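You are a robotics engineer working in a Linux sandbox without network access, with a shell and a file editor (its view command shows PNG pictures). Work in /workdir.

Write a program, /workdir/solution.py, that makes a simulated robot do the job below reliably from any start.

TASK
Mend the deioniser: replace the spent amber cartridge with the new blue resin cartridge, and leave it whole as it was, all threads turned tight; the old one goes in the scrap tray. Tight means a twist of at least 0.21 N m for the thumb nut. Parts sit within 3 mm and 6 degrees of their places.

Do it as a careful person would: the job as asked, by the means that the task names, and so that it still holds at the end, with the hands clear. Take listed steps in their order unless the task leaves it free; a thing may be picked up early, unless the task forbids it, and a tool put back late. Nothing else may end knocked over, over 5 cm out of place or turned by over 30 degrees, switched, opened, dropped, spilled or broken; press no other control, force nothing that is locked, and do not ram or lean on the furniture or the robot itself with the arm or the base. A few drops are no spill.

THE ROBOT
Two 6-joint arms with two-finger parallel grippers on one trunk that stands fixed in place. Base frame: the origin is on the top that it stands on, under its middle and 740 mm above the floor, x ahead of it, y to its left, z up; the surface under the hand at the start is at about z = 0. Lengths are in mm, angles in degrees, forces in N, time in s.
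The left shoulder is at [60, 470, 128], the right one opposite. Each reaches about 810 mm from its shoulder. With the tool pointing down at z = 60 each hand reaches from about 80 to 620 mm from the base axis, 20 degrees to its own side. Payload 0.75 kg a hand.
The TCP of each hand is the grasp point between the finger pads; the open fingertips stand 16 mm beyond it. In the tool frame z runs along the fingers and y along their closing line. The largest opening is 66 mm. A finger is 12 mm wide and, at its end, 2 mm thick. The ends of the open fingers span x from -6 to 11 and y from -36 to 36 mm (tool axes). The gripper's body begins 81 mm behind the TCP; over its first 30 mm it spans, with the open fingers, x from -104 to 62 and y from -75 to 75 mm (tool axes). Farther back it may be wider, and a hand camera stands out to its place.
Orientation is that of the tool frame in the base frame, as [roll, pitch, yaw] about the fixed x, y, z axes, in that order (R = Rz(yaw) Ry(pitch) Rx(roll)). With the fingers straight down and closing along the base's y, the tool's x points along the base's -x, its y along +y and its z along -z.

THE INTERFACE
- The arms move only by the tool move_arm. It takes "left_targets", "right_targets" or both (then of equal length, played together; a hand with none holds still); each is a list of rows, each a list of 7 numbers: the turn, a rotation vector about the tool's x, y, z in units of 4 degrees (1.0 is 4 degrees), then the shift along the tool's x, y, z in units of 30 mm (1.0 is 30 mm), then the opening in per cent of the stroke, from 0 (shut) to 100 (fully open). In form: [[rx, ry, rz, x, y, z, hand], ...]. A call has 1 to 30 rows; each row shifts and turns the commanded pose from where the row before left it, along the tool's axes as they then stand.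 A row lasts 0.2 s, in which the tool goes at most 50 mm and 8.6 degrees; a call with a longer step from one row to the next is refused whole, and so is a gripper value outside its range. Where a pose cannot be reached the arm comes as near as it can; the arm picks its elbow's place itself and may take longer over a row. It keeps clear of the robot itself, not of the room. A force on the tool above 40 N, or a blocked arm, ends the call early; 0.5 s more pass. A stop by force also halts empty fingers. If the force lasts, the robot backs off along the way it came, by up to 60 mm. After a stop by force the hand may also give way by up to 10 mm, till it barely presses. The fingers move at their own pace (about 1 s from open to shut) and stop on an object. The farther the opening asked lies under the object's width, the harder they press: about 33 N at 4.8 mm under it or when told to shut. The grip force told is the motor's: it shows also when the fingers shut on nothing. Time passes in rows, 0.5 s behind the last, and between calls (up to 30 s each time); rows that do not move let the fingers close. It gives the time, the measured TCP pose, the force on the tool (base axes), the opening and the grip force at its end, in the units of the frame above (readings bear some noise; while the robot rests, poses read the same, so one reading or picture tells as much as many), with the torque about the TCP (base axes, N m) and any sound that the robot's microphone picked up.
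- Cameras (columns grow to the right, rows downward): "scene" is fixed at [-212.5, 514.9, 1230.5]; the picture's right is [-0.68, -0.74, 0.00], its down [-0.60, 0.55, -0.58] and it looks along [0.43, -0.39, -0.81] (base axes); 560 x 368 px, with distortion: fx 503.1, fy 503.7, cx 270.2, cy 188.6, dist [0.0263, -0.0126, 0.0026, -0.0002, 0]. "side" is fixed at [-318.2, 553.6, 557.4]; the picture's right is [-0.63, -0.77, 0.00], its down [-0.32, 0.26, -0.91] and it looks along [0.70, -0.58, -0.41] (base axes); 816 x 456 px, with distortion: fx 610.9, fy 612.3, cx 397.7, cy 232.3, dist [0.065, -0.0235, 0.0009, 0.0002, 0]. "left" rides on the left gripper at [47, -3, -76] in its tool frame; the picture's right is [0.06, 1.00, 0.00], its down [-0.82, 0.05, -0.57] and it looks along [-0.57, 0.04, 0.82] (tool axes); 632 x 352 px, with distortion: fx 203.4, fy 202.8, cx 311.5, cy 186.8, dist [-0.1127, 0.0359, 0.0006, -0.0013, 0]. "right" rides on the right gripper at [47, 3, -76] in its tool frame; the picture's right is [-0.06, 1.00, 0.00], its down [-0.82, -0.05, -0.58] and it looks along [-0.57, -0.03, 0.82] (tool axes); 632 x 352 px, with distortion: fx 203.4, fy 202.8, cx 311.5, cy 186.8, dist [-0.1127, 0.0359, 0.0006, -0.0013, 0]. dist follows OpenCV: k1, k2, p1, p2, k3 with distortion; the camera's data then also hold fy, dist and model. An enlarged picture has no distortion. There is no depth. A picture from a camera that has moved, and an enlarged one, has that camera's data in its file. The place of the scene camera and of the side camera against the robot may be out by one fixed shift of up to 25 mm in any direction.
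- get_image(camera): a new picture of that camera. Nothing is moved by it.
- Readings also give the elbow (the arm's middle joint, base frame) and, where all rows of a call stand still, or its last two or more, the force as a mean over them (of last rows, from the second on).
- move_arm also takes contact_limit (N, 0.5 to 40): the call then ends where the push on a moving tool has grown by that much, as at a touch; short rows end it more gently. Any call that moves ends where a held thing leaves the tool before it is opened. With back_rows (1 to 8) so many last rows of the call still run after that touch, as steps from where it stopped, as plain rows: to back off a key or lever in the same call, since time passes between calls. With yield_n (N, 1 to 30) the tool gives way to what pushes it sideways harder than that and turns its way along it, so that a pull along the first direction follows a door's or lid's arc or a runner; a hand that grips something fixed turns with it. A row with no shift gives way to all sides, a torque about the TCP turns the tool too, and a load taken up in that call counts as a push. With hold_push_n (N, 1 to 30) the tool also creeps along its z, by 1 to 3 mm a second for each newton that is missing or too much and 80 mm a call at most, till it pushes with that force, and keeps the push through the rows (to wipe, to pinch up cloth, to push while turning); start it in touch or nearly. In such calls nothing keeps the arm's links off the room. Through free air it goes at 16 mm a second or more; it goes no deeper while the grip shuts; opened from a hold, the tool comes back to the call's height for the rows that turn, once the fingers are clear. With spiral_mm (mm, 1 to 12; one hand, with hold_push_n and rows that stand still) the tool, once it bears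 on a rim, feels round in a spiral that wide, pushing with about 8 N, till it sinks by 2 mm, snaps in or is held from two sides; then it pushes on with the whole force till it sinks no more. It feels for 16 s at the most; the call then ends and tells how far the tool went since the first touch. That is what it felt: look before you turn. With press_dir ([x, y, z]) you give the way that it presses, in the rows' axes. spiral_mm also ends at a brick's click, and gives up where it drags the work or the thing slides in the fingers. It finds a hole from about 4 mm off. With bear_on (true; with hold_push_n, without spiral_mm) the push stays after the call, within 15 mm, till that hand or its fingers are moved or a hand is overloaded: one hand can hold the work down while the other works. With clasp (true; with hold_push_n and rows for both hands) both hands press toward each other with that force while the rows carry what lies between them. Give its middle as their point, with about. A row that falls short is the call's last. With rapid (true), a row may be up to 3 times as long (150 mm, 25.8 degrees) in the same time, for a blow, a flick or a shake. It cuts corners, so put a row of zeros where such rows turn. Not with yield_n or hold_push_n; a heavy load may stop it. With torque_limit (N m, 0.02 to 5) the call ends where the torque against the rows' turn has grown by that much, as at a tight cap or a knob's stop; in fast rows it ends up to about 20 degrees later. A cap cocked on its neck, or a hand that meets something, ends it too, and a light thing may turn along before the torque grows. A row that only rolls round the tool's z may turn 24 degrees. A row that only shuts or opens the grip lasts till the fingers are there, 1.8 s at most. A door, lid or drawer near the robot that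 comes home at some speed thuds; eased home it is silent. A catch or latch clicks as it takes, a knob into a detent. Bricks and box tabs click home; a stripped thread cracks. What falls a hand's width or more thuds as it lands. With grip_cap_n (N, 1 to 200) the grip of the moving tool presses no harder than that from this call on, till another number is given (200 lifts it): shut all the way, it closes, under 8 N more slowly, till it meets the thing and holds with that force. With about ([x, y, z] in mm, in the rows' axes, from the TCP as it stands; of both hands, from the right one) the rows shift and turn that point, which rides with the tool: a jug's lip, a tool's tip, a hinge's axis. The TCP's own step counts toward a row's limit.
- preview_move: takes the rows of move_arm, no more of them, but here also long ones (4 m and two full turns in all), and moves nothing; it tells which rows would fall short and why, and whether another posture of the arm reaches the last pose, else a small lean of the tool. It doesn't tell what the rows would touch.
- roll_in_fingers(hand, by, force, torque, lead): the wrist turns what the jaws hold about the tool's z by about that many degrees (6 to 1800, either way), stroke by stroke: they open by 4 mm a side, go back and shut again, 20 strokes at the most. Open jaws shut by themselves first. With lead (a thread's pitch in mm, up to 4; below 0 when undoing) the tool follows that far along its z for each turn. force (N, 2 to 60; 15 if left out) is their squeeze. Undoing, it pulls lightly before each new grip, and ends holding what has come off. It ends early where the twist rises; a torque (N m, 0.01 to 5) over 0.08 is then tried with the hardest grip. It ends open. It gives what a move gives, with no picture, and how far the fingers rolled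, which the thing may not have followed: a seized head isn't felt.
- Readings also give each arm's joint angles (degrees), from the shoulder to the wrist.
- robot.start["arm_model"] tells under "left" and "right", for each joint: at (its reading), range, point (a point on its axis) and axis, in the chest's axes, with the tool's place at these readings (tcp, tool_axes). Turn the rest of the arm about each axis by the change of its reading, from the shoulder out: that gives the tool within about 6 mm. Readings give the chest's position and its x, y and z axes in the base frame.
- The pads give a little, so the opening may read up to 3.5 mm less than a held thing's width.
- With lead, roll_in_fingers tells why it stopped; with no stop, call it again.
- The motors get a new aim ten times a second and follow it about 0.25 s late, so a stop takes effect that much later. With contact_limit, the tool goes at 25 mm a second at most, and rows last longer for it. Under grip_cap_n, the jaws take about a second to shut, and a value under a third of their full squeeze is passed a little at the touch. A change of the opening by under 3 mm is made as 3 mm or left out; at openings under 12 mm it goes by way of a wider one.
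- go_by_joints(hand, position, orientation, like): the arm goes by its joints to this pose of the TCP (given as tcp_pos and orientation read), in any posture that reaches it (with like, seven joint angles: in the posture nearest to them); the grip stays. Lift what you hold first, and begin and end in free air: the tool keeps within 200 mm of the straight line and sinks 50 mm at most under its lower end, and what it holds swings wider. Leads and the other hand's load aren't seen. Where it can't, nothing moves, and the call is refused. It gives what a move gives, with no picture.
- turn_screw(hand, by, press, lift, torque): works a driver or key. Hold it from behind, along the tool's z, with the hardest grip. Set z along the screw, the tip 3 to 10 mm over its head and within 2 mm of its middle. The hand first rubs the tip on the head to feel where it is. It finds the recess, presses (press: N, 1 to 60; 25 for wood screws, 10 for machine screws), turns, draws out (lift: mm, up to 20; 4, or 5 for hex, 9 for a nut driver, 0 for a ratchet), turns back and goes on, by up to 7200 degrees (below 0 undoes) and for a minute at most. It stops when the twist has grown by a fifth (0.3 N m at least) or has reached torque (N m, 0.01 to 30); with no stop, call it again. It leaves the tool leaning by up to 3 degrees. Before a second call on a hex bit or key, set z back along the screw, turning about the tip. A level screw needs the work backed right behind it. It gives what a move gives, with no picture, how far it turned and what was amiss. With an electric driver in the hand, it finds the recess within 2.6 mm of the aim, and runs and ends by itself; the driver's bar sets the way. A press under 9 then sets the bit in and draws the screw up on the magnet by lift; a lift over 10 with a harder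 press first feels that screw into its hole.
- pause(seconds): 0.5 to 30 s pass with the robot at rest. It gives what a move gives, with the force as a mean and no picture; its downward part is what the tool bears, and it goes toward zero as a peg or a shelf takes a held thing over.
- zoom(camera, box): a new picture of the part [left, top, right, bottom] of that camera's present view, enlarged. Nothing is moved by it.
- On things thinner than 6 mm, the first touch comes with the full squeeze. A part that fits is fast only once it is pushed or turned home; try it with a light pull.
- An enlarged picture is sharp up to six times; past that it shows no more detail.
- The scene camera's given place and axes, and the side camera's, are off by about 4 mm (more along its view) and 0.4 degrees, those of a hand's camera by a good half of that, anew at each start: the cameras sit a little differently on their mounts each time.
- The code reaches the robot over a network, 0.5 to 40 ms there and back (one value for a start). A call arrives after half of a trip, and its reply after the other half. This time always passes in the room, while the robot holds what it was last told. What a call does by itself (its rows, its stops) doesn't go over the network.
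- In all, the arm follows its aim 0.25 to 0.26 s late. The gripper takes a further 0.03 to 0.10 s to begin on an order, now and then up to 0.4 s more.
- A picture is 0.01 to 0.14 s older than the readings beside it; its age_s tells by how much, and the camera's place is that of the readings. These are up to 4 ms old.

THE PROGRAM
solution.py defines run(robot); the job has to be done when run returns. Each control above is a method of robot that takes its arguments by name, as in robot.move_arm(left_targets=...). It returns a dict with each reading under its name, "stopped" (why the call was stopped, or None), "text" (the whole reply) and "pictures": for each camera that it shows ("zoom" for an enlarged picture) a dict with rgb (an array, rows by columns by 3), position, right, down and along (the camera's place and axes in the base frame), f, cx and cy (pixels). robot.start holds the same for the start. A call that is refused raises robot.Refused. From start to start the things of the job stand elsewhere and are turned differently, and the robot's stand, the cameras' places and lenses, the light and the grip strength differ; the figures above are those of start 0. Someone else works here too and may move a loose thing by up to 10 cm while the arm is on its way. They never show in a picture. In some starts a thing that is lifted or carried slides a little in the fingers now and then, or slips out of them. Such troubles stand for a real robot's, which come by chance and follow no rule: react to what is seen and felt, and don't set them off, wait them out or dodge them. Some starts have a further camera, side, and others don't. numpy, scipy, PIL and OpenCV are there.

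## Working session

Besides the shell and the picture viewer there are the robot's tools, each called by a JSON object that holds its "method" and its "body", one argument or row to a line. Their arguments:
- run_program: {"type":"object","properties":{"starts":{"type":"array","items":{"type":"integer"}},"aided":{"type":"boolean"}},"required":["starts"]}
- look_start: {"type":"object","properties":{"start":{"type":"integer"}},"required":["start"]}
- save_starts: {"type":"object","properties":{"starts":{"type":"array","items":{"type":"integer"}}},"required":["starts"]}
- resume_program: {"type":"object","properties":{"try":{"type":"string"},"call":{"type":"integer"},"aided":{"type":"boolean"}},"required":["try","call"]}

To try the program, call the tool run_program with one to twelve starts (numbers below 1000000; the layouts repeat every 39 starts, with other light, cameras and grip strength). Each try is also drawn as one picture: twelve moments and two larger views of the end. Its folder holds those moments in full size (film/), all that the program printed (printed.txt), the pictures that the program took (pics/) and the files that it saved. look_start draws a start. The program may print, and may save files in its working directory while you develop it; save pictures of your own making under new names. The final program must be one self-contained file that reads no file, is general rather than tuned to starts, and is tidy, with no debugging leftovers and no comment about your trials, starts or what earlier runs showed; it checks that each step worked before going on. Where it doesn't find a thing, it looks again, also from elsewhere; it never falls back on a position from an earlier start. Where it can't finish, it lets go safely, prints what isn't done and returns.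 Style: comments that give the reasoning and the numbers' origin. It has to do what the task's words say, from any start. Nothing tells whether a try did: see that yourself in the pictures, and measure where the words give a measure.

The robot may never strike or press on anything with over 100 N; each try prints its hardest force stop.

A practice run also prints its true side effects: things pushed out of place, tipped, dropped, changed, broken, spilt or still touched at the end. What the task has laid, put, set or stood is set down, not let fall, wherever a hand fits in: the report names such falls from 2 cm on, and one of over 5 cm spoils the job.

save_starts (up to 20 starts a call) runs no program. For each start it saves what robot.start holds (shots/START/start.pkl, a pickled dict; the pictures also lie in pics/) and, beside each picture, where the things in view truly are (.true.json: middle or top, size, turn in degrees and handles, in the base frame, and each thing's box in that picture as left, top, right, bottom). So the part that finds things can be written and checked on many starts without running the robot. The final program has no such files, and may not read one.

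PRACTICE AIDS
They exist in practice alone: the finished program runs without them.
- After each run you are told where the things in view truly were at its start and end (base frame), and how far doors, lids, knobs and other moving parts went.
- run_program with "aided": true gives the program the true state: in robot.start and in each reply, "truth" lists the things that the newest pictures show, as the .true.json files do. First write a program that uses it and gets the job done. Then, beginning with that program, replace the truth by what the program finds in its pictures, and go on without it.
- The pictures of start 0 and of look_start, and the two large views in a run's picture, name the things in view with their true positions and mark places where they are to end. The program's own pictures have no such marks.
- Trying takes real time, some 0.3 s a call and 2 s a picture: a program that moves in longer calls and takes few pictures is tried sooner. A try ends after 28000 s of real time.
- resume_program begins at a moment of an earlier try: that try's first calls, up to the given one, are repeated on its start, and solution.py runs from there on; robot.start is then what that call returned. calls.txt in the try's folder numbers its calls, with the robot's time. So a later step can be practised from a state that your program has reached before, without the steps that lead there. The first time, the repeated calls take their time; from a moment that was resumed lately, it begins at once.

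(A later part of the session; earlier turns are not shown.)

```bash
cd /workdir && cat src/c_arm.py
```

```text
# ---------------------------------------------------------------- the arm

JOINTS = [0, 1, 3, 4, 5, 6]  # the third of the seven readings is no joint
TIP = 18.4  # the fingertips touch down this far beyond the TCP
# What the filter estimates, with its spread at the start: the offsets of the six joints, the sag of
# three, the table's height and slope, the tool's offset, a rest that is good only near one pose, and
# x, y and yaw of the deioniser.
UNKNOWN = np.r_[np.radians([.5, .6, .6, 2.5, 2.5, 2.5, .3, .3, .3]), 1.5, np.radians([.2, .2]),
                .5, .5, 1, np.radians([.3] * 3), .4, .4, .4, np.radians([.12] * 3), 1, 1, .01]
LOCAL, DEVICE = slice(18, 24), slice(24, 27)
# A joint stops short of its aim by its friction; this much the stopping place varies from move to move.
SCATTER = np.radians([.09, .15, .17, .1, .13, .11])


class Arm:
    """The left arm: its true pose from readings and pictures, and moves that allow for sag and friction."""

    def __init__(self, robot):
        self.robot = robot
        model, chest = robot.start['arm_model']['left'], np.array(robot.start['chest position'])
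        self.axes = unit(np.array(model['axis'], float)[JOINTS])
        self.points = np.array(model['point'])[JOINTS] + chest
        self.zero, self.limits = np.radians(model['at'])[JOINTS], np.radians(model['range'])[JOINTS]
        self.tool = frame(Rotation.from_matrix(np.transpose(model['tool_axes'])).as_matrix(), model['tcp'] + chest)
        self.shoulder = self.points[1]
        self.state, self.cov, self.origin = np.zeros(len(UNKNOWN)), np.diag(UNKNOWN ** 2), np.eye(4)
        self.mount, self.whole, self.opening = np.eye(4), None, 66
        # Per joint: how its sag differs from the usual one, and its friction as a multiple of the usual one.
        self.habit = np.tile([0., 1], (6, 1))
        self.habit_cov = np.tile(np.diag([np.radians(.3), .25]) ** 2, (6, 1, 1))
        self.read = None
        self.take(robot.start)
        self.command = self.read

    # -- where it is

    def take(self, reply):
        read = frame(Rotation.from_euler('xyz', reply['left_orientation'], degrees=True).as_matrix(), reply['left_tcp_pos'])
        if self.read is not None:  # what was learnt about one pose fades with the way from it
            moved = gap(read, self.read)
            keep = np.exp(-norm(moved[:3]) / 150 - norm(moved[3:]) / 1.5)
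            self.state[LOCAL] *= keep
            self.cov[LOCAL] *= keep
            self.cov[:, LOCAL] *= keep
            self.cov[LOCAL, LOCAL] += np.diag(UNKNOWN[LOCAL] ** 2) * (1 - keep ** 2)
            self.habit_cov[:, 0, 0] += np.radians(norm(moved[:3]) / 800 + norm(moved[3:]) / 12) ** 2 + 1e-7
        self.read, self.reply = read, reply
        self.q = self.solve(read, np.radians(reply['left_joint angles'])[JOINTS], lambda q: self.chain(q)[0])
        self.width, self.torque = reply['left_grip_width'], reply['left_wrist_torque'][2]
        self.push = reply.get('left_mean force', reply['left_wrist_force'])[2]

    def chain(self, q):
        """Tool pose and Jacobian as the robot reckons them."""
        G, axes, points = np.eye(4), [], []
        for axis, point, angle in zip(self.axes, self.points, q - self.zero):
            axes.append(G[:3, :3] @ axis)
            points.append(apply(G, point))
            R = rotation(axis * angle)
            G = G @ frame(R, point - R @ point)
        T = G @ self.tool
        return T, np.c_[np.cross(axes, T[:3, 3] - np.array(points)), axes].T

    def true(self, q=None, state=None):
        """The tool's true pose at the readings q."""
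        q, x = self.q if q is None else q, self.state if state is None else state
        offsets = x[:6].copy()
        offsets[[1, 2, 4]] += x[6:9] * (self.chain(q)[1][2, [1, 2, 4]] + [300, 250, 0]) / 300  # sag goes with the lever
        table = twist(np.r_[0, 0, x[9:12], 0], np.array([280., 200, 0]))
        return nudge(table @ self.chain(q + offsets)[0] @ twist(x[12:18], np.zeros(3)), x[LOCAL])

    def solve(self, T, q, pose):
        for _ in range(30):
            step = solve(self.chain(q)[1], gap(T, pose(q)))
            q = q + step * min(1, .3 / (abs(step).max() + 1e-9))
            if abs(step).max() < 5e-5:
                return q
        raise Trouble('a place is out of reach')

    def aim(self, T, near=None):
        """The readings at which the tool truly is at T."""
        return self.solve(T, self.q if near is None else near, self.true)

    def bearing(self, p):
        return np.degrees(np.arctan2(p[1] - self.shoulder[1], p[0] - self.shoulder[0]))

    def radius(self, p):
        return norm(np.asarray(p)[..., :2] - self.shoulder[:2], axis=-1)

    def headroom(self, T):
        """How much higher than T the hand can go.

        The wrist lies 201 mm behind the TCP; the arm is 606 mm long up to it and needs some bend.
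        """
        wrist = apply(T, [0, 0, -201])
        return np.sqrt(max(598 ** 2 - self.radius(wrist) ** 2, 0)) + self.shoulder[2] - wrist[2]

    def reaches(self, T):
        return self.headroom(T) > 0 and self.radius(apply(T, [0, 0, -201])) > 125

    # -- calibration by pictures

    def anchor(self, T):
        """Start the estimate of the deioniser's place afresh at T."""
        self.origin = T
        self.state[DEVICE] = self.cov[DEVICE] = self.cov[:, DEVICE] = 0
        self.loosen(15, 5)

    def loosen(self, shift, degrees):
        """Allow that the deioniser may have moved by so much."""
        self.cov[DEVICE, DEVICE] += np.diag([shift, shift, np.radians(degrees)]) ** 2

    def device(self, state=None):
        x, y, yaw = (self.state if state is None else state)[DEVICE]
        return nudge(self.origin, np.array([x, y, 0, 0, 0, yaw]))

    def picture(self, around=None):
        """A view of the hand camera, enlarged about a point in tool axes if one is given."""
        if around is None:
            view = self.whole = View(self.robot.get_image(camera='left')['pictures']['left'])
        else:
            half = np.array([115, 65])
            self.whole.pose = self.whole.local
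            corner = np.clip(self.whole.project(np.array(around, float)) - half, 0, self.whole.size - 2 * half)
            reply = self.robot.zoom(camera='left', box=[int(v) for v in np.r_[corner, corner + 2 * half]])
            view = View(reply['pictures']['zoom'], self.whole.grey)
            view.zoom = view.f[0] / self.whole.f[0]
        view.pose = view.local = self.mount @ inv(self.read) @ view.pose
        view.q, view.width = self.q, self.width
        return view

    def look(self, close=None, whole=True):
        """Views in the base frame: the whole picture, and an enlarged one about the point close."""
        views = [self.picture()] if whole else []
        if close is not None:
            views.append(self.picture(apply(inv(self.true()), close)))
        for view in views:
            view.pose = view.local
            view.hide_fingers(self.width)
        return self.placed(views)

    def placed(self, views):
        for view in views:
            view.pose = self.true(view.q) @ view.local
        return views

    def calibrate_camera(self):
        """The camera sits up to 5 mm off its place on the hand; the fingertips show by how much."""
        views = []
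        for opening in (30, 66):
            self.grip(opening)
            views += [self.picture(), self.picture([0, 0, 0])]
        for view in views:
            view.pose = view.local
        fit = Fit(views, finger_edges, views[0].local[:3, 3], spread([2.5] * 3, [.3] * 3), (14, 9, 5, 3, 2, 2))
        if fit.score > .5:
            self.mount = inv(fit.motion) @ self.mount
        return fit.score > .5

    def sight(self, views, parts, others, reaches):
        """Fit the deioniser, given as parts in its own frame, to views taken at one pose."""
        q, thing = views[0].q, self.device()
        tool = self.true(q)

        def apparent(state):
            motion = tool @ inv(self.true(q, state)) @ self.device(state) @ inv(thing)
            return gap(motion @ tool, tool)
        H = np.transpose([apparent(self.state + 1e-3 * step) / (1e-3 * step.max()) for step in np.diag(UNKNOWN)])
        prior = H @ self.cov @ H.T
        fit = fit_parts(self.placed(views), [(solids, thing @ T) for solids, T in parts], others, tool[:3, 3], prior, reaches)
        fit.prior, fit.gain = prior, self.cov @ H.T @ inv(prior)
        return fit

    def learn(self, fit):
        """A Kalman step: share a fit out between the deioniser's place and the arm's errors."""
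        self.state = self.state + fit.gain @ fit.step
        cov = self.cov - fit.gain @ (fit.prior - fit.cov) @ fit.gain.T
        self.cov = (cov + cov.T) / 2

    # -- moving

    def usual(self, q):
        """Each joint's usual sag and friction, as lags behind its aim; the shoulder's grow with the reach."""
        r = self.radius(self.chain(q)[0][:3, 3])
        return np.radians([[0, .9 - .0037 * r, 0, .15, 0, 0], [.3, max(.3, .0016 * r), .42, .18, .15, .3]]).T

    def sag(self, q):
        return self.usual(q)[:, 0] + self.habit[:, 0]

    def friction(self, q):
        return self.usual(q)[:, 1] * self.habit[:, 1]

    def play(self, poses, openings=None, **options):
        """Command poses, one a row. The robot takes shifts to 0.1 mm, so the same rounding is kept here."""
        rows, trail = [], [self.command]
        for T, opening in zip(poses, openings or [self.opening] * len(poses)):
            step = inv(trail[-1]) @ T
            turn, shift = np.round(np.degrees(rotvec(step[:3, :3])), 2), np.round(step[:3, 3], 1)
            rows.append([*turn / 4, *shift / 30, opening / .66])
            trail.append(trail[-1] @ frame(rotation(np.radians(turn)), shift))
        self.take(self.robot.move_arm(left_targets=np.clip(rows, -100, 100).tolist(), **options))
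        self.command, self.opening, stopped = trail[-1], opening, self.reply['stopped']
        if stopped:  # the command then lies on the rows' line, as far along as the tool got
            way = [nudge(a, gap(b, a) * t) for a, b in zip(trail, trail[1:]) for t in np.linspace(0, 1, 25)]
            self.command = min(way, key=lambda T: norm(gap(T, self.read) * [1, 1, 1, 100, 100, 100]))
            self.habit_cov[:, 0, 0] += np.radians(.5) ** 2
        return stopped

    def send(self, aims, free=True, ways=None):
        """Command joint aims. After a move through free air, learn from the joints that moved in ways."""
        poses = []
        for T in [self.chain(aim)[0] for aim in aims]:
            last = poses[-1] if poses else self.command
            step = gap(T, last)
            n = int(max(norm(step[:3]) / 48, np.degrees(norm(step[3:])) / 8.4)) + 1  # a row's limits
            poses += [nudge(last, step * (i + 1) / n) for i in range(n)]
        for i in range(0, len(poses), 30):
            stopped = self.play(poses[i:i + 30])
            if stopped:
                raise Trouble(stopped)
        if free and ways is not None:
            usual = self.usual(self.q)
            for j in np.flatnonzero(ways):
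                h, P = np.array([1, ways[j] * usual[j, 1]]), self.habit_cov[j]
                gain = P @ h / (h @ P @ h + SCATTER[j] ** 2)
                self.habit[j] += gain * (aims[-1][j] - self.q[j] - usual[j, 0] - h @ self.habit[j])
                self.habit_cov[j] = P - np.outer(gain, h @ P)

    def follow(self, path, free=True):
        """Go along true poses; each joint is aimed ahead by its sag and, the way it moves, its friction."""
        joints = [self.q]
        for T in path:
            joints.append(self.aim(T, joints[-1]))
        joints = np.array(joints)
        if (joints[1:] < self.limits[:, 0]).any() or (joints[1:] > self.limits[:, 1]).any():
            raise Trouble('a place is out of reach')
        ways = np.sign(np.diff(joints, axis=0)) * (np.ptp(joints, axis=0) > np.radians(.15))
        aims = [q + self.sag(q) + way * self.friction(q) for q, way in zip(joints[1:], ways)]
        steady = (joints[-1] - joints[max(0, len(joints) - 5)]) * ways[-1] > np.radians(.6)
        self.send(aims, free, ways[-1] * steady)

    def glide(self, T, step=12, free=True):
        """Go straight to T in rows of step mm."""
        start = self.true()
        way = gap(T, start)
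        n = int(max(norm(way[:3]) / step, np.degrees(norm(way[3:])) / 6)) + 1
        self.follow([nudge(start, way * (i + 1) / n) for i in range(n)], free)

    def settle(self, T, point, tolerance, yaw_degrees=3., tries=14):
        """Bring a point of the tool within tolerance of where T has it; needs 8 mm of room to the sides.

        A stuck joint cannot creep, it jumps by 0.3 degrees or so. So those joints that can best mend the
        error back off upwards and come again, while the others are left stuck where they are.
        """
        scale = 1 / np.r_[tolerance, tolerance, 2, np.radians([.9, .9, yaw_degrees])]
        for _ in range(tries):
            now, J = self.true(), self.chain(self.q)[1]
            error = scale * np.r_[apply(T, point) - apply(now, point), gap(T, now)[3:]]
            if max(norm(error[:2]), abs(error[2]), norm(error[3:5]), abs(error[5])) < 1:
                return True
            A = scale[:, None] * np.r_[J[:3] + np.cross(J[3:].T, now[:3, :3] @ point).T, J[3:]]

            def plan(chosen):
                step = np.linalg.lstsq(A * chosen, error, rcond=None)[0] * chosen
                return ((error - A @ step) ** 2).sum() + .6 * ((A * SCATTER * chosen) ** 2).sum(), step, chosen
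            _, step, chosen = min((plan(np.array(c)) for c in itertools.product((0, 1), repeat=6) if any(c)), key=lambda p: p[0])
            aim, friction = self.q + step + self.sag(self.q), self.friction(self.q) * chosen
            back = (np.radians(.6) + 2 * friction) * chosen
            self.send([aim - back, aim - back, aim + (friction - back) / 2, aim + friction], ways=chosen)
        return False

    def above(self, T, depth):
        """The pose from which a plunge by depth ends at T."""
        q = self.aim(T)
        q[1] += depth / self.chain(q)[1][2, 1]
        return self.true(q)

    def plunge(self, depth, clear=3, force=7):
        """Go down by depth (up, if below 0) or till something holds with about that force; tells how far.

        Only the shoulder turns. It is about as high as the work, so the way is nearly vertical, and the
        other joints stay stuck and add no error. Its spring gives 0.35 degrees per N m. The first clear
        mm go in one step.
        """
        q, start, way = self.q, self.true()[2, 3], np.sign(depth)
        lever, friction = -self.chain(q)[1][2, 1], self.friction(q)[1]
        aim = q + self.sag(q)
        aim[1] += way * (friction + min(abs(depth), clear) / lever)
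        for _ in range(40):
            self.send([aim, aim])
            gone = way * (start - self.true()[2, 3])
            behind = way * (aim[1] - self.q[1] - self.sag(q)[1]) - friction
            if (gone > abs(depth) - .7 or way * self.push > force + 3
                    or behind > friction / 2 + np.radians(.35e-3 * force * lever)):
                break
            aim[1] += way * np.clip(abs(depth) - gone, 1.5, 2.5) / lever
        return gone

    def roll(self, degrees, dz=0, step=24, **options):
        """Turn about the fingers' axis, clockwise seen from above, and go dz along it."""
        n = int(abs(degrees) / step) + 1
        return self.play([self.command @ at(0, 0, dz * (i + 1) / n, degrees * (i + 1) / n) for i in range(n)], **options)

    def relax(self):
        """Aim each joint where it stands, so that the tool neither presses nor springs when it lets go."""
        self.send([self.q + self.sag(self.q)])

    def grip(self, opening, force=None):
        options = {} if force is None else {'grip_cap_n': force}
        self.play([self.command] * 3, [opening] * 3, **options)
        self.habit_cov[1:3, 0, 0] += np.radians(.15) ** 2  # the load may change
```

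```bash
cd /workdir && cat src/d_bench.py
```

```text
# ---------------------------------------------------------------- the bench

# The underside of the gripper's body, from its data sheet.
BODY = np.array([(x, y, -81) for x in np.linspace(-104, 62, 12) for y in np.linspace(-75, 75, 11)])
# Standpoints for the first look (x, y, yaw, lean) at z = 300, over all that stands on the table. Two
# places, since a cartridge seen from straight above hides its colour; the second list is for looking again.
SURVEY = ([(230, 340, -15, -15), (230, 340, -15, 12), (250, 120, 10, 12), (250, 120, 10, -15)],
          [(220, 60, -60, 15), (300, 200, -20, 25), (340, 380, 20, 20), (300, 260, -150, 5)])
ROLL = 160  # the wrist rolls 175 degrees either way; the rest is left for its offset and for leaning


def fingers(opening):
    corners = [(piece + [0, opening / 2, 0]) * [1, side, 1] for piece in FINGER for side in (-1, 1)]
    return np.concatenate([(P[:, None] * t + P * (1 - t))[np.triu_indices(len(P))] for P in corners for t in (.3, .7)])


def rim(name):
    """Points on a part's edges, in its own frame."""
    return np.concatenate([outline(solid, solid[1], 12)[0] for solid in shape(name)])


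def middle(name, T):
    return apply(T, [0, 0, height(name) / 2])


class Bench:
    """What is where, kept up to date by looking, and the ways between."""

    def __init__(self, robot):
        self.arm = Arm(robot)
        self.mounted = {name: T for name, T in HOME.items() if name != 'blue'}  # in the frame of the base
        self.loose = {}  # in the robot's frame
        self.held, self.hold = None, None  # a name, and its pose in the tool frame
        self.floor, self.seal_rides = None, False

    def pose(self, name):
        if name == self.held:
            return self.arm.true() @ self.hold
        return self.loose[name] if name in self.loose else self.arm.device() @ self.mounted[name]

    def solids(self, name):
        return shape(name) + SEAL_ON_CARTRIDGE * (name == 'blue' and self.seal_rides)

    def parts(self, *without):
        return [(self.solids(name), self.pose(name)) for name in [*self.mounted, *self.loose, self.held] if name not in (None, *without)]

    # -- finding

    def survey(self):
        """Find the deioniser, the new cartridge and the tray, calibrate the arm and map the free table."""
        arm, views = self.arm, []
        if not (arm.calibrate_camera() or arm.calibrate_camera()):
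            raise Trouble('the hand camera does not show the fingertips')
        for standpoints in SURVEY:
            for x, y, yaw, lean in standpoints:
                self.travel(hand_pose([x, y, 300], yaw, lean))
                views += arm.look()
            fixed = [View(arm.robot.get_image(camera=name)['pictures'][name])
                     for name in ('scene', 'side') if name in arm.robot.start['pictures']]
            if not self.calibrate(self.search('base', views + fixed, Floor.CENTRE, Floor.RADIUS), views):
                continue
            for name in ('blue', 'tray'):
                found = (self.search(name, arm.placed(views), Floor.CENTRE, Floor.RADIUS)
                         or self.search(name, fixed, Floor.CENTRE, Floor.RADIUS))
                if found:
                    self.loose[name] = found[0]
            if len(self.loose) == 2:
                self.floor = Floor(views, self.parts())
                return
        raise Trouble('the deioniser, the blue cartridge and the tray were not all found')

    def marks(self):
        """The parts by whose colours the deioniser is told from above."""
        names = ('head', 'nut 1', 'nut 2') if 'head' in self.mounted else ('seal 1', 'seal 2')
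        return [(shape(name), self.mounted[name]) for name in names if name in self.mounted]

    def assembly(self):
        return [(self.solids(name), T) for name, T in self.mounted.items()]

    def search(self, name, views, centre, radius):
        """Poses on the table, the likeliest first, at which a patch of colour and the edges both show a thing."""
        whole = name == 'base'
        parts = self.assembly() if whole else [(self.solids(name), np.eye(4))]
        others = [] if whole else self.parts(name)
        found = []
        for view in views:
            for T in patches(view, self.marks() if whole else parts, others, centre, radius, 1 if whole else 4):
                if kind(name) in ('blue', 'amber'):  # the colour shows on the wall that faces the camera
                    T = at(*(T[:2, 3] + 12 * unit(T[:2, 3] - view.pose[:2, 3])))
                for T in [T, T @ at(0, 0, 0, 180)][:1 + whole]:
                    prior = spread([10, 10, 8], [2, 2, 5]) if whole else spread([10, 10, 2], [.5, .5, 5])
                    fit = fit_parts([view], [(solids, T @ P) for solids, P in parts], others, T[:3, 3], prior, (10, 6, 4, 3))
                    T = at(*(fit.motion @ T)[:2, 3], 0, heading(fit.motion @ T))
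                    if fit.score > .5 and fit.count > 12 and distance(middle(name, T), others) > 2:
                        found.append((fit.count * fit.score, T))
        return [T for _, T in sorted(found, key=lambda item: -item[0])]

    def calibrate(self, places, views):
        """Look at the deioniser from both sides; its known shape shows how the hand truly stands."""
        arm = self.arm
        for place in places[:3]:
            arm.anchor(place)
            seen = 0
            for side in (90, -90, 45, -135):
                T = self.viewpoint(apply(arm.device(), [0, 0, 100]), 160, heading(arm.device()) + side)
                self.travel(T)
                views += arm.look()
                seen += self.sight(views[-1:], (16, 10, 6, 3, 3)) if seen else self.regain(views[-1:])
                if seen == 2:
                    return True
        return False

    def viewpoint(self, target, far, yaw):
        """A reachable pose near that yaw, with target in the camera's clear strip, far mm beyond the TCP."""
        def pose(turn, lean):
            T = hand_pose(target, yaw + turn, lean)
            return T @ at(.2 * (far + 76) - 47, 0, -far)  # the strip's middle is 11 degrees off the fingers' axis
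        options = sorted(itertools.product(range(-180, 180, 20), (12, 0, -12, 24)), key=lambda o: abs(o[0]) + 2 * abs(o[1] - 12))
        for T in itertools.starmap(pose, options):
            if self.arm.reaches(T) and abs(self.posture(T)[6]) < ROLL and self.clearance(T) > 15:
                return T
        raise Trouble('there is no place to look from')

    def sight(self, views, reaches=(7, 4, 2, 2)):
        """Bring the arm's calibration and the deioniser's place up to date, if the views show it as expected."""
        fit = self.arm.sight(views, self.assembly(), self.parts(*self.mounted), reaches)
        if fit.score > .5 and fit.count > 60:
            self.arm.learn(fit)
            self.arm.placed(views)
            return True
        return False

    def regain(self, views):
        """Find the deioniser afresh, near where it was thought to be."""
        before = self.arm.device()
        for T in self.search('base', views[:1], before[:2, 3], 130):
            self.arm.anchor(T)
            if self.sight(views, (16, 10, 6, 3, 3)):
                return True
        self.arm.anchor(before)
        return False

    def examine(self, name, views, shift, degrees, reaches=(9, 6, 4, 2, 2)):
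        """The pose at which the views show a part, given how far it may be from the expected one; or None."""
        T = self.pose(name)
        axes = self.arm.true() if name == self.held else np.eye(4)
        fit = fit_parts(views, [(self.solids(name), T)], self.parts(name), middle(name, T), spread(shift, degrees, axes), reaches)
        return fit.motion @ T if fit.score > .5 and fit.count > 12 else None

    # -- getting about

    def clearance(self, T, opening=66, ignore=()):
        """How far the hand at T, with what it holds, is from the things on the table."""
        points = [BODY, fingers(opening)] + ([apply(self.hold, rim(self.held))] if self.held else [])
        points = apply(T, np.concatenate(points))
        nearest = distance(points, self.parts(self.held, *ignore)).min()
        if self.floor:  # what is not known is taken to rise like the instruction board: by 1.9 to 1, up to 240
            high = points[points[:, 2] > 60]
            nearest = min(nearest, np.maximum(self.floor.room(high) + high[:, 2] / 1.9, high[:, 2] - 240).min())
        return nearest

    def posture(self, T):
        """Place, tilt and the wrist's roll of a hand pose. Ways run straight in these, so never past the roll's end."""
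        tilt = unit(np.cross([0, 0, -1], T[:3, 2])) * np.arccos(min(1, -T[2, 2]))
        return np.r_[T[:3, 3], tilt, wrap(heading(frame(rotation(-tilt)) @ T) - self.arm.bearing(T[:3, 3]))]

    def way(self, a, b):
        """Poses from one posture to another, 30 mm or 7 degrees apart, kept off the shoulder and within reach."""
        arm, d = self.arm, b - a
        n = int(max(norm(d[:3]) / 30, np.degrees(norm(d[3:6])) / 5, abs(d[6]) / 7) + .98)
        nearest = min(180, arm.radius(a), arm.radius(b))
        poses = []
        for c in np.linspace(a, b, n + 1)[1:]:
            c[:2] = arm.shoulder[:2] + (c[:2] - arm.shoulder[:2]) * max(1, nearest / arm.radius(c))
            T = nudge(hand_pose(c[:3], c[6] + arm.bearing(c)), np.r_[0, 0, 0, c[3:6]])
            poses.append(raised(T, min(0, arm.headroom(T))))
        return poses

    def travel(self, T):
        """Up, across and down to T, at the lowest height that clears everything by 20 mm."""
        arm, now = self.arm, self.arm.true()
        a, b = self.posture(now), self.posture(T)
        ways = []
        for z in np.arange(0, 240, 15) + max(a[2], b[2]):
            up, over = np.r_[a[:2], z, a[3:]], np.r_[b[:2], z, b[3:]]
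            across = self.way(up, over)
            room = min([self.clearance(P, arm.width) for P in across[:-1] if self.floor] + [20])
            ways.append((room, -z, up, across, over))
            if room == 20:
                break
        room, _, up, across, over = max(ways, key=lambda way: way[:2])
        if room < 3:
            raise Trouble('there is no free way for the hand')
        up[2], over[2] = min(up[2], a[2] + max(0, arm.headroom(now))), min(over[2], b[2] + arm.headroom(T))
        arm.follow(self.way(a, up) + across + self.way(over, b) or [T])
```

```bash
cd /workdir && cat src/e_job.py dev/h.py build.py
```

```text
# ---------------------------------------------------------------- the job

# How each part is taken: the TCP's height over its underside, where it lies along the tool's x (the pads'
# tips are centred at 3.7, but a nut must be on the roll axis), its width, the opening and the grip force.
GRIPS = {'nut': (21.5, 0, 30, 48, 20), 'sleeve': (20.3, 3.5, 19.6, 38, 15), 'seal': (19, 3.7, 27, 36, 18),
         'head': (21, 2, 41.6, 62, 40), 'amber': (68, 2, 40, 56, 25), 'blue': (68, 2, 40, 60, 25)}
# How far each part goes down a rod or a spigot, or into a cup.
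WAY_ON = {'nut': 11, 'sleeve': 21, 'head': 37, 'seal': 14, 'amber': 10, 'blue': 10}
MISSES = [(0, 0), (0, 0), (1.2, 0), (-1.2, 0), (0, 1.2), (0, -1.2)]
LEAD, NUT_FREE = 1.25, 130.5  # the thread's pitch; the height of a nut's underside when it only rests on the rod


class Job(Bench):

    def tool_poses(self, name, T, hold):
        """The hand's poses that have a part at T with that hold, over the turns that leave the part alike."""
        turns = (0, 180) if name == 'head' else range(0, 360, 15)
        return [T @ at(0, 0, 0, turn) @ inv(hold) for turn in turns]

    def choose(self, name, poses, lift):
        """Of the poses, the one that leaves the hand most room, up to 25 mm, and then needs the least roll."""
        arm, roll = self.arm, self.posture(self.arm.true())[6]
        rated = [(min(self.clearance(T, GRIPS[kind(name)][3], self.neighbours(name)), 25) - abs(self.posture(T)[6] - roll) / 100, i)
                 for i, T in enumerate(poses)
                 if abs(self.posture(T)[6]) < ROLL and arm.reaches(T) and arm.reaches(raised(T, lift))]
        if not rated:
            raise Trouble(f'the {name} is out of reach')
        return poses[max(rated)[1]]

    def neighbours(self, name):
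        """The part and those that it touches when in its place; the fingers have to come near them."""
        return (name, *{'nut': ('sleeve 1', 'sleeve 2', 'head'), 'sleeve': ('head', 'base'), 'seal': ('amber', 'blue'),
                        'head': ('amber', 'blue', 'seal'), 'blue': ('base',)}.get(kind(name), ())) if name not in self.loose else (name,)

    def usual_hold(self, name, lean=0):
        above, offset = GRIPS[kind(name)][:2]
        return inv(hand_pose([0, 0, above], 0, lean) @ at(-offset, 0))

    def locate(self, name, views=None):
        """Look at a part from where the hand is and note its place; False if it is not where it was."""
        if views is None:
            views = self.arm.look(middle(name, self.pose(name)))
            if name in self.mounted and not self.sight(views):
                return False
        if name in self.mounted:
            T = self.examine(name, views, [1, 1, .3], [.2, .2, .5], (4, 2, 2))
        else:
            T = self.examine(name, views, [5, 5, .7], [.3, .3, 4])
        if T is not None:
            self.note(name, at(*T[:3, 3], heading(T)))
        return T is not None

    def note(self, name, T):
        if name in self.mounted:
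            self.mounted[name] = inv(self.arm.device()) @ T
        else:
            self.loose[name] = T

    def seek(self, name):
        """A thing is not where it was: look for it from higher up, from up to three sides."""
        arm, centre = self.arm, self.pose(name)[:3, 3]
        for turn in (0, 120, -120):
            self.travel(self.viewpoint(centre, 260 - centre[2] / 2, arm.bearing(centre) + turn))
            views = arm.look()
            if name in self.mounted:
                if self.sight(views) or self.regain(views):
                    return
            else:
                found = self.search(name, views, centre[:2], 200)
                if found:
                    self.loose[name] = found[0]
                    return
        raise Trouble(f'the {name} was not found again')

    def approach(self, name, lean=0, roll=None):
        """Bring the open fingers down beside a part."""
        arm, (above, _, _, opening, _) = self.arm, GRIPS[kind(name)]
        depth = min(height(name), SHOULDER_OF_CARTRIDGE) - (above - TIP) + 4  # from 4 mm over the part's full width
        hold = self.usual_hold(name, lean)
        for _ in range(5):
            before = self.pose(name)
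            poses = self.tool_poses(name, before, hold)
            if lean:
                poses = [T for T in poses if abs(self.posture(T)[6]) < 40]
            grasp = self.choose(name, poses, depth + 25) if roll is None else min(poses, key=lambda T: abs(self.posture(T)[6] - roll))
            self.travel(raised(grasp, depth + 25))
            arm.grip(opening)
            if not self.locate(name):
                self.seek(name)
                continue
            moved = self.pose(name) @ inv(before)
            grasp = moved @ grasp if name == 'head' else at(*(self.pose(name) - before)[:3, 3]) @ grasp
            start = arm.above(grasp, depth)
            arm.glide(start)
            arm.settle(start, np.array([0, 0, 12.]), .8 if kind(name) in ('nut', 'seal') else 1.3, 1.5, 6)
            way = arm.true()[2, 3] - grasp[2, 3]
            if arm.plunge(way, way - 1.5, 4) > way - 2.5:
                arm.relax()
                return
            arm.glide(raised(grasp, depth + 25))
        raise Trouble(f'the fingers do not get round the {name}')

    def holding(self, name):
        return abs(self.arm.width - GRIPS[kind(name)][2] + 1) < 3  # the pads give about 1 mm

    def close_on(self, name):
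        self.arm.grip(0, GRIPS[kind(name)][4])
        return self.holding(name)

    def take(self, name, hold):
        """Note a part as held, where the shut fingers must have it."""
        self.hold = hold
        self.hold[1, 3] = 0
        self.held = name
        self.mounted.pop(name, None)
        self.loose.pop(name, None)

    def pick(self, name, lean=0):
        arm = self.arm
        for _ in range(3):
            self.approach(name, lean)
            if self.close_on(name):
                break
            self.let_go(name)
        else:
            raise Trouble(f'the {name} was not gripped')
        lift = WAY_ON[kind(name)] + 10 if name in self.mounted else 20
        arm.relax()
        self.take(name, inv(arm.true()) @ self.pose(name))
        arm.glide(raised(arm.true(), lift), 4, free=False)
        self.check_hold()

    def check_hold(self, views=None):
        """See how the part lies in the fingers."""
        name = self.held
        if not self.holding(name):
            raise Slipped(f'the {name} slipped out')
        views = views or self.arm.look(middle(name, self.pose(name)), whole=name == 'head')
        T = self.examine(name, views, [2, .4, 2], [.7, 3, 1])
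        if T is not None:
            self.hold = inv(self.arm.true()) @ T
        return T is not None

    def let_go(self, name):
        arm = self.arm
        arm.relax()
        arm.grip(GRIPS[kind(name)][3])
        self.held = None
        arm.glide(raised(arm.true(), min(height(name), 40) + 20), 8)

    def spot(self, name):
        """A free place on the table for a part, and near the middle of the arm's reach."""
        arm, others = self.arm, self.parts(self.held)
        cells = self.floor.grid[::3, ::3].reshape(-1, 3)
        cells = cells[(abs(arm.radius(cells) - 345) < 140) & (self.floor.room(cells) > 28)]
        ends = [(x, 0, 8) for x in np.linspace(-95, 95, 7)] if name == 'head' else [(0, 0, 8)]
        rated = []
        for yaw in range(0, 180, 15 if name == 'head' else 180):
            points = cells[:, None] + apply(at(0, 0, 0, yaw), ends)
            room = np.minimum(self.floor.room(points), distance(points, others) - 15).min(1)
            rated += [(min(r, 50) - abs(arm.radius(p) - 320) / 15, at(*p, yaw)) for r, p in zip(room, cells) if r > 32]
        hold = self.usual_hold(name)
        for _, T in sorted(rated, key=lambda item: -item[0])[:400:4]:
            poses = [P for P in self.tool_poses(name, T, hold)[::1 if name == 'head' else 3] if abs(self.posture(P)[6]) < ROLL]
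            if any(self.clearance(P, ignore=(name,)) > 18 for P in poses):
                return T
        raise Trouble(f'there is no free place for the {name}')

    def set_down(self, T, lift=20):
        """Stand the held part at T."""
        arm, name = self.arm, self.held
        goal = self.choose(name, self.tool_poses(name, T, self.hold), lift)
        self.travel(raised(goal, lift))
        self.check_hold()
        start = arm.above(goal, 8)
        arm.glide(start)
        arm.plunge(arm.true()[2, 3] - goal[2, 3] + 6, 7, 4)
        T = self.pose(name)
        self.loose[name] = at(*T[:3, 3], heading(T))
        self.let_go(name)

    def park(self, name):
        self.loose['head spot'] = self.head_spot
        spot = self.head_spot if name == 'head' else self.spot(name)
        del self.loose['head spot']
        self.set_down(spot)

    def fit_over(self, name, roll=None):
        """Bring the held part over its place in the deioniser and a few mm into or onto it."""
        arm = self.arm
        depth = ROD_TOP - NUT_FREE if kind(name) == 'nut' else 7

        def goals():
            return self.tool_poses(name, raised(self.home(name), WAY_ON[kind(name)] - depth), self.hold)
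        for miss in MISSES:
            if roll is None:
                roll = self.posture(self.choose(name, goals(), depth + 18))[6]

            def goal():
                return min(goals(), key=lambda T: abs(self.posture(T)[6] - roll))
            # The part hides its own place, so the look is taken from a little to the side.
            aside = [at(0, y, 0) for y in (55, -55)] if name == 'head' else [at(-12, 0, 0)]
            over = raised(goal(), depth + 16)
            self.travel(next((over @ P for P in aside if arm.reaches(over @ P) and self.clearance(over @ P, arm.width) > 12), over))
            views = arm.look(self.pose(name)[:3, 3])
            self.check_hold(views)
            if not (self.locate('blue', views) if name == 'seal' else self.sight(views)):
                self.seek('blue' if name == 'seal' else 'base')
                continue
            T = at(*miss) @ goal()
            start = arm.above(T, depth + 5)
            arm.glide(start)
            if not arm.settle(start, self.hold[:3, 3], .5, .3 if name == 'head' else 5):
                arm.settle(start, self.hold[:3, 3], 1, .5 if name == 'head' else 5)
            way = arm.true()[2, 3] - T[2, 3]
            if arm.plunge(way + 2 * (kind(name) == 'nut'), 4, 4) > way - depth / 2:
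                return
            arm.glide(raised(arm.true(), 12), 4)
        raise Trouble(f'the {name} does not go onto its place')

    def put_on(self, name):
        arm = self.arm
        self.pick(name)
        self.fit_over(name)
        home = self.home(name)
        rest = self.pose(name)[2, 3] - home[2, 3]
        if rest > 6:
            arm.glide(raised(arm.true(), 4 - rest), 3, free=False)
        arm.plunge(self.pose(name)[2, 3] - home[2, 3] + 4, 3, 5)
        if name == 'seal':
            self.seal_rides = True
        else:
            self.mounted[name] = HOME[name].copy()
        if name == 'blue':
            self.seal_rides, self.mounted['seal'] = False, HOME['seal']
        self.let_go(name)
        self.locate('blue' if name == 'seal' else name)

    def home(self, name):
        return self.pose('blue') @ at(0, 0, SHOULDER_OF_CARTRIDGE) if name == 'seal' else self.arm.device() @ HOME[name]

    def scrap(self):
        arm = self.arm
        T = self.in_tray()
        T = at(*T[:3, 3], arm.bearing(T[:3, 3]))
        lean = next((lean for lean in range(0, 35, 5) if arm.headroom(T @ inv(self.usual_hold('amber', lean))) > 85), 35)
        self.pick('amber', lean)
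        for _ in range(3):
            T = self.in_tray()
            goal = self.choose('amber', self.tool_poses('amber', T, self.hold), 40)
            self.travel(raised(goal, 40))
            if self.locate('tray'):
                break
            self.seek('tray')
        self.set_down(self.in_tray(), 40)

    def in_tray(self):
        """The place on the tray's floor that is nearest to the shoulder and 10 mm clear of the walls."""
        T = self.pose('tray')
        return T @ at(*np.clip(apply(inv(T), self.arm.shoulder)[:2], [-12, -37], [12, 37]), 4)

    def stroke(self, name, degrees, force):
        arm = self.arm
        arm.grip(0, force)
        if not self.holding(name):
            raise Trouble(f'the {name} is not between the fingers')
        for _ in range(2):
            arm.relax()
            arm.roll(degrees / 2, LEAD * degrees / 720)
        arm.relax()
        self.mounted[name] = raised(self.mounted[name], -LEAD * degrees / 360)

    def wind_back(self, name, degrees):
        """Open, roll the wrist back to that reading, and follow the nut up or down."""
        arm = self.arm
        arm.grip(GRIPS['nut'][3])
        arm.roll(np.degrees(arm.q[5]) - degrees)
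        way = arm.true()[2, 3] - self.pose(name)[2, 3] - GRIPS['nut'][0]
        if abs(way) > 1:
            arm.plunge(way)

    def unscrew(self, name):
        arm = self.arm
        self.approach(name, roll=-135)
        for _ in range(16):
            self.stroke(name, np.degrees(arm.q[5]) - 135, GRIPS['nut'][4])
            if self.mounted[name][2, 3] > NUT_FREE + .5:
                self.mounted[name][2, 3] = NUT_FREE
                hold = inv(arm.true()) @ self.pose(name)
                if arm.plunge(-6, 3, 8) > 4.5:
                    break
                arm.relax()
            self.wind_back(name, -135)
        else:
            raise Trouble(f'the {name} does not come off')
        self.take(name, hold)
        arm.loosen(.7, .4)
        arm.glide(raised(arm.true(), 12))
        self.check_hold()

    def take_off(self, name):
        if kind(name) == 'nut':
            self.unscrew(name)
        else:
            self.pick(name)
        self.park(name)

    def start_nut(self, name):
        self.pick(name)
        self.fit_over(name, 135)

    def prepare(self):
        self.survey()
        self.head_spot = self.spot('head')

    def steps(self):
        return ([(self.prepare,)] + [(self.take_off, name) for name in ('nut 1', 'nut 2', 'sleeve 1', 'sleeve 2', 'head')]
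                + [(self.put_on, 'seal'), (self.scrap,)] + [(self.put_on, name) for name in ('blue', 'head', 'sleeve 1', 'sleeve 2')] + [(self.start_nut, 'nut 1')])
import pickle,time,traceback,json,os
np.set_printoptions(precision=1,suppress=True,linewidth=200)
CFG=json.load(open('/workdir/dev/cfg.json'))
K6=np.array([1,1,1,57.3,57.3,57.3])
class Tap:
    def __init__(s,robot,n=0): s.robot=robot; s.n=n; s.start=robot.start; s.Refused=robot.Refused; s.last=robot.start
    def __getattr__(s,n):
        def f(**k):
            s.n+=1; r=getattr(s.robot,n)(**k); s.last=r
            ex=[l for l in r['text'].split('\n') if n=='move_arm' and re.search('sound|hear|click|thud|crack|left the|short',l,re.I)]
            if r.get('stopped') or ex: log('!!',r.get('stopped'),ex)
            return r
        return f
LOG=open('log.txt','w'); ST={}
def log(*a):
    print('[%d]'%ST['tap'].n,*a,file=LOG); LOG.flush()
def wrap_m(cls,name,after):
    f=getattr(cls,name)
    def g(self,*a,**k):
        n=ST['tap'].n; r=f(self,*a,**k); after(self,r,ST['tap'].n-n,*a,**k); return r
    setattr(cls,name,g)
def draw(view,parts,others=[]):
    im=np.clip(view.image@inv(OPPONENT).T*view.grey,0,255).astype(np.uint8)[...,::-1].copy()
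    P,*rest=part_edges(view,parts,others)
    if len(P):
        n,o,w=match(view,P,*rest,round(2*view.zoom))
        for p,k,x in zip(view.project(P),w,o): cv2.circle(im,tuple(np.round(p*8).astype(int).tolist()),8,(0,255,0) if k>0 and abs(x)<1.1*view.zoom else (0,0,255),-1,cv2.LINE_AA,3)
    return cv2.resize(im,(632,352))
_fp=fit_parts
def fit_parts(views,parts,others,centre,prior,reaches):
    f=_fp(views,parts,others,centre,prior,reaches); ST['fit']=(f,views,parts,others); return f
def fitinfo(tag):
    f,views,parts,others=ST['fit']; name='f%04d_%s.jpg'%(ST['tap'].n,tag.replace(' ',''))
    if CFG.get('draw',1) or f.score<.6: cv2.imwrite(name,np.hstack([draw(v,[(a,f.motion@b) for a,b in parts],others) for v in views]))
    return '%s %s sc %.2f/%d'%(tag,f.step*K6,f.score,f.count)
_sight=Arm.sight
def sight_(self,*a):
    f=_sight(self,*a); log('  ',fitinfo('sight')); return f
Arm.sight=sight_
wrap_m(Bench,'examine',lambda s,r,n,name,*a,**k: log('  ',fitinfo('ex '+name)))
wrap_m(Bench,'search',lambda s,r,n,name,*a,**k: log('  search',name,[(T[:2,3],round(heading(T))) for T in r[:2]]))
def settled(s,r,n,T,point,*a,**k): log('   settle',r,n,apply(T,point)-apply(s.true(),point),(gap(T,s.true())*K6)[3:])
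wrap_m(Arm,'settle',settled)
wrap_m(Arm,'plunge',lambda s,r,n,d,*a,**k: log('   plunge %.1f of %.1f n%d Fz %.1f z %.1f'%(r,d,n,s.push,s.true()[2,3])))
def dev(s): return apply(inv(s.device()),s.true()[:3,3])
wrap_m(Arm,'grip',lambda s,r,n,o,f=None: log('   grip',o,f,'w',s.width,s.reply['left_gripper_force'],'dev',dev(s)) if o==0 else None)
wrap_m(Arm,'roll',lambda s,r,n,d,*a,**k: log('   roll %d q7 %.1f M %.2f F %s dev %s'%(d,np.degrees(s.q[5]),s.torque,np.array(s.reply['left_wrist_force']),dev(s)),r or '') if s.opening==0 else None)
wrap_m(Bench,'travel',lambda s,r,n,T: log(' travel',T[:3,3],'roll %d r %d err'%(s.posture(T)[6],s.arm.radius(T[:3,3])),gap(T,s.arm.true())*K6))
wrap_m(Job,'check_hold',lambda s,r,n,*a: log('  hold',s.held,s.hold[:3,3],s.hold[:2,2]*57.3))
def tr(*names):
    r=ST['tap'].get_image(camera='scene'); log('TRUTH',*['%s %s y%d t%s|'%(t['name'][:9],np.array(t.get('centre',t.get('top'))),t['yaw'],t.get('tilt')) for t in r.get('truth',[]) if any(n in t['name'] for n in names)])
def peek(P,rad=60,cams=('scene','side')):
    robot=ST['tap']
    for cam in cams:
        if cam not in ST['cams']: continue
        v=View(robot.get_image(camera=cam)['pictures'][cam]); c=v.project(np.array(P)); k=rad*v.f[0]/norm(P-v.pose[:3,3])
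        try: robot.zoom(camera=cam,box=[int(max(0,c[0]-k)),int(max(0,c[1]-k*.6)),int(min(v.size[0],c[0]+k)),int(min(v.size[1],c[1]+k*.6))])
        except robot.Refused: pass
def save(job,i):
    r=job.arm.robot; job.arm.robot=None; rep=job.arm.reply; job.arm.reply={k:v for k,v in rep.items() if k!='pictures'}
    pickle.dump((r.n,i,ST['cams'],job.__dict__|{'arm':job.arm.__dict__|{'whole':None,'w':job.arm.whole.__dict__|{'image':None,'free':None}},'floor':job.floor and job.floor.__dict__}),open('step%02d.pkl'%i,'wb')); job.arm.robot=r
def load(robot,f):
    n,i,ST['cams'],d=pickle.load(open(f,'rb')); ST['tap']=Tap(robot,n); job=Job.__new__(Job); job.__dict__={'seal_rides':False}|d; d=job.__dict__
    a=Arm.__new__(Arm); a.__dict__=d['arm']; a.robot=ST['tap']; job.arm=a
    if 'w' in a.__dict__: a.whole=View.__new__(View); a.whole.__dict__=a.w
    if d['floor']: fl=Floor.__new__(Floor); fl.__dict__=d['floor']; job.floor=fl
    return job,i
def run(robot):
    t0=time.time(); c0=time.process_time()
    if CFG.get('resume'): job,first=load(robot,'/workdir/runs/'+CFG['resume'])
    else: ST['tap']=Tap(robot); ST['cams']=list(robot.start['pictures']); job,first=Job(ST['tap']),0
    try:
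        for i,(f,*a) in list(enumerate(job.steps()))[first:CFG.get('last',99)]:
            log('== STEP',i,f.__name__,*a); f(*a); save(job,i+1); print('step%02d@%d'%(i+1,ST['tap'].n),end=' ')
        if 'extra' in globals(): extra(job)
    except Exception: log(traceback.format_exc()); print(traceback.format_exc()[-500:])
    print('real %.0f s cpu %.0f'%(time.time()-t0,time.process_time()-c0))
import sys,glob
text='\n\n'.join(open(f).read().rstrip('\n')+'\n' for f in sorted(glob.glob('/workdir/src/*.py')))
open('/workdir/dev/sol.py','w').write(text)
for h in sys.argv[1:]: text+='\n\n'+open('/workdir/dev/'+h+'.py').read()
open('/workdir/solution.py','w').write(text)
print(len(text.split('\n')),'lines')
```

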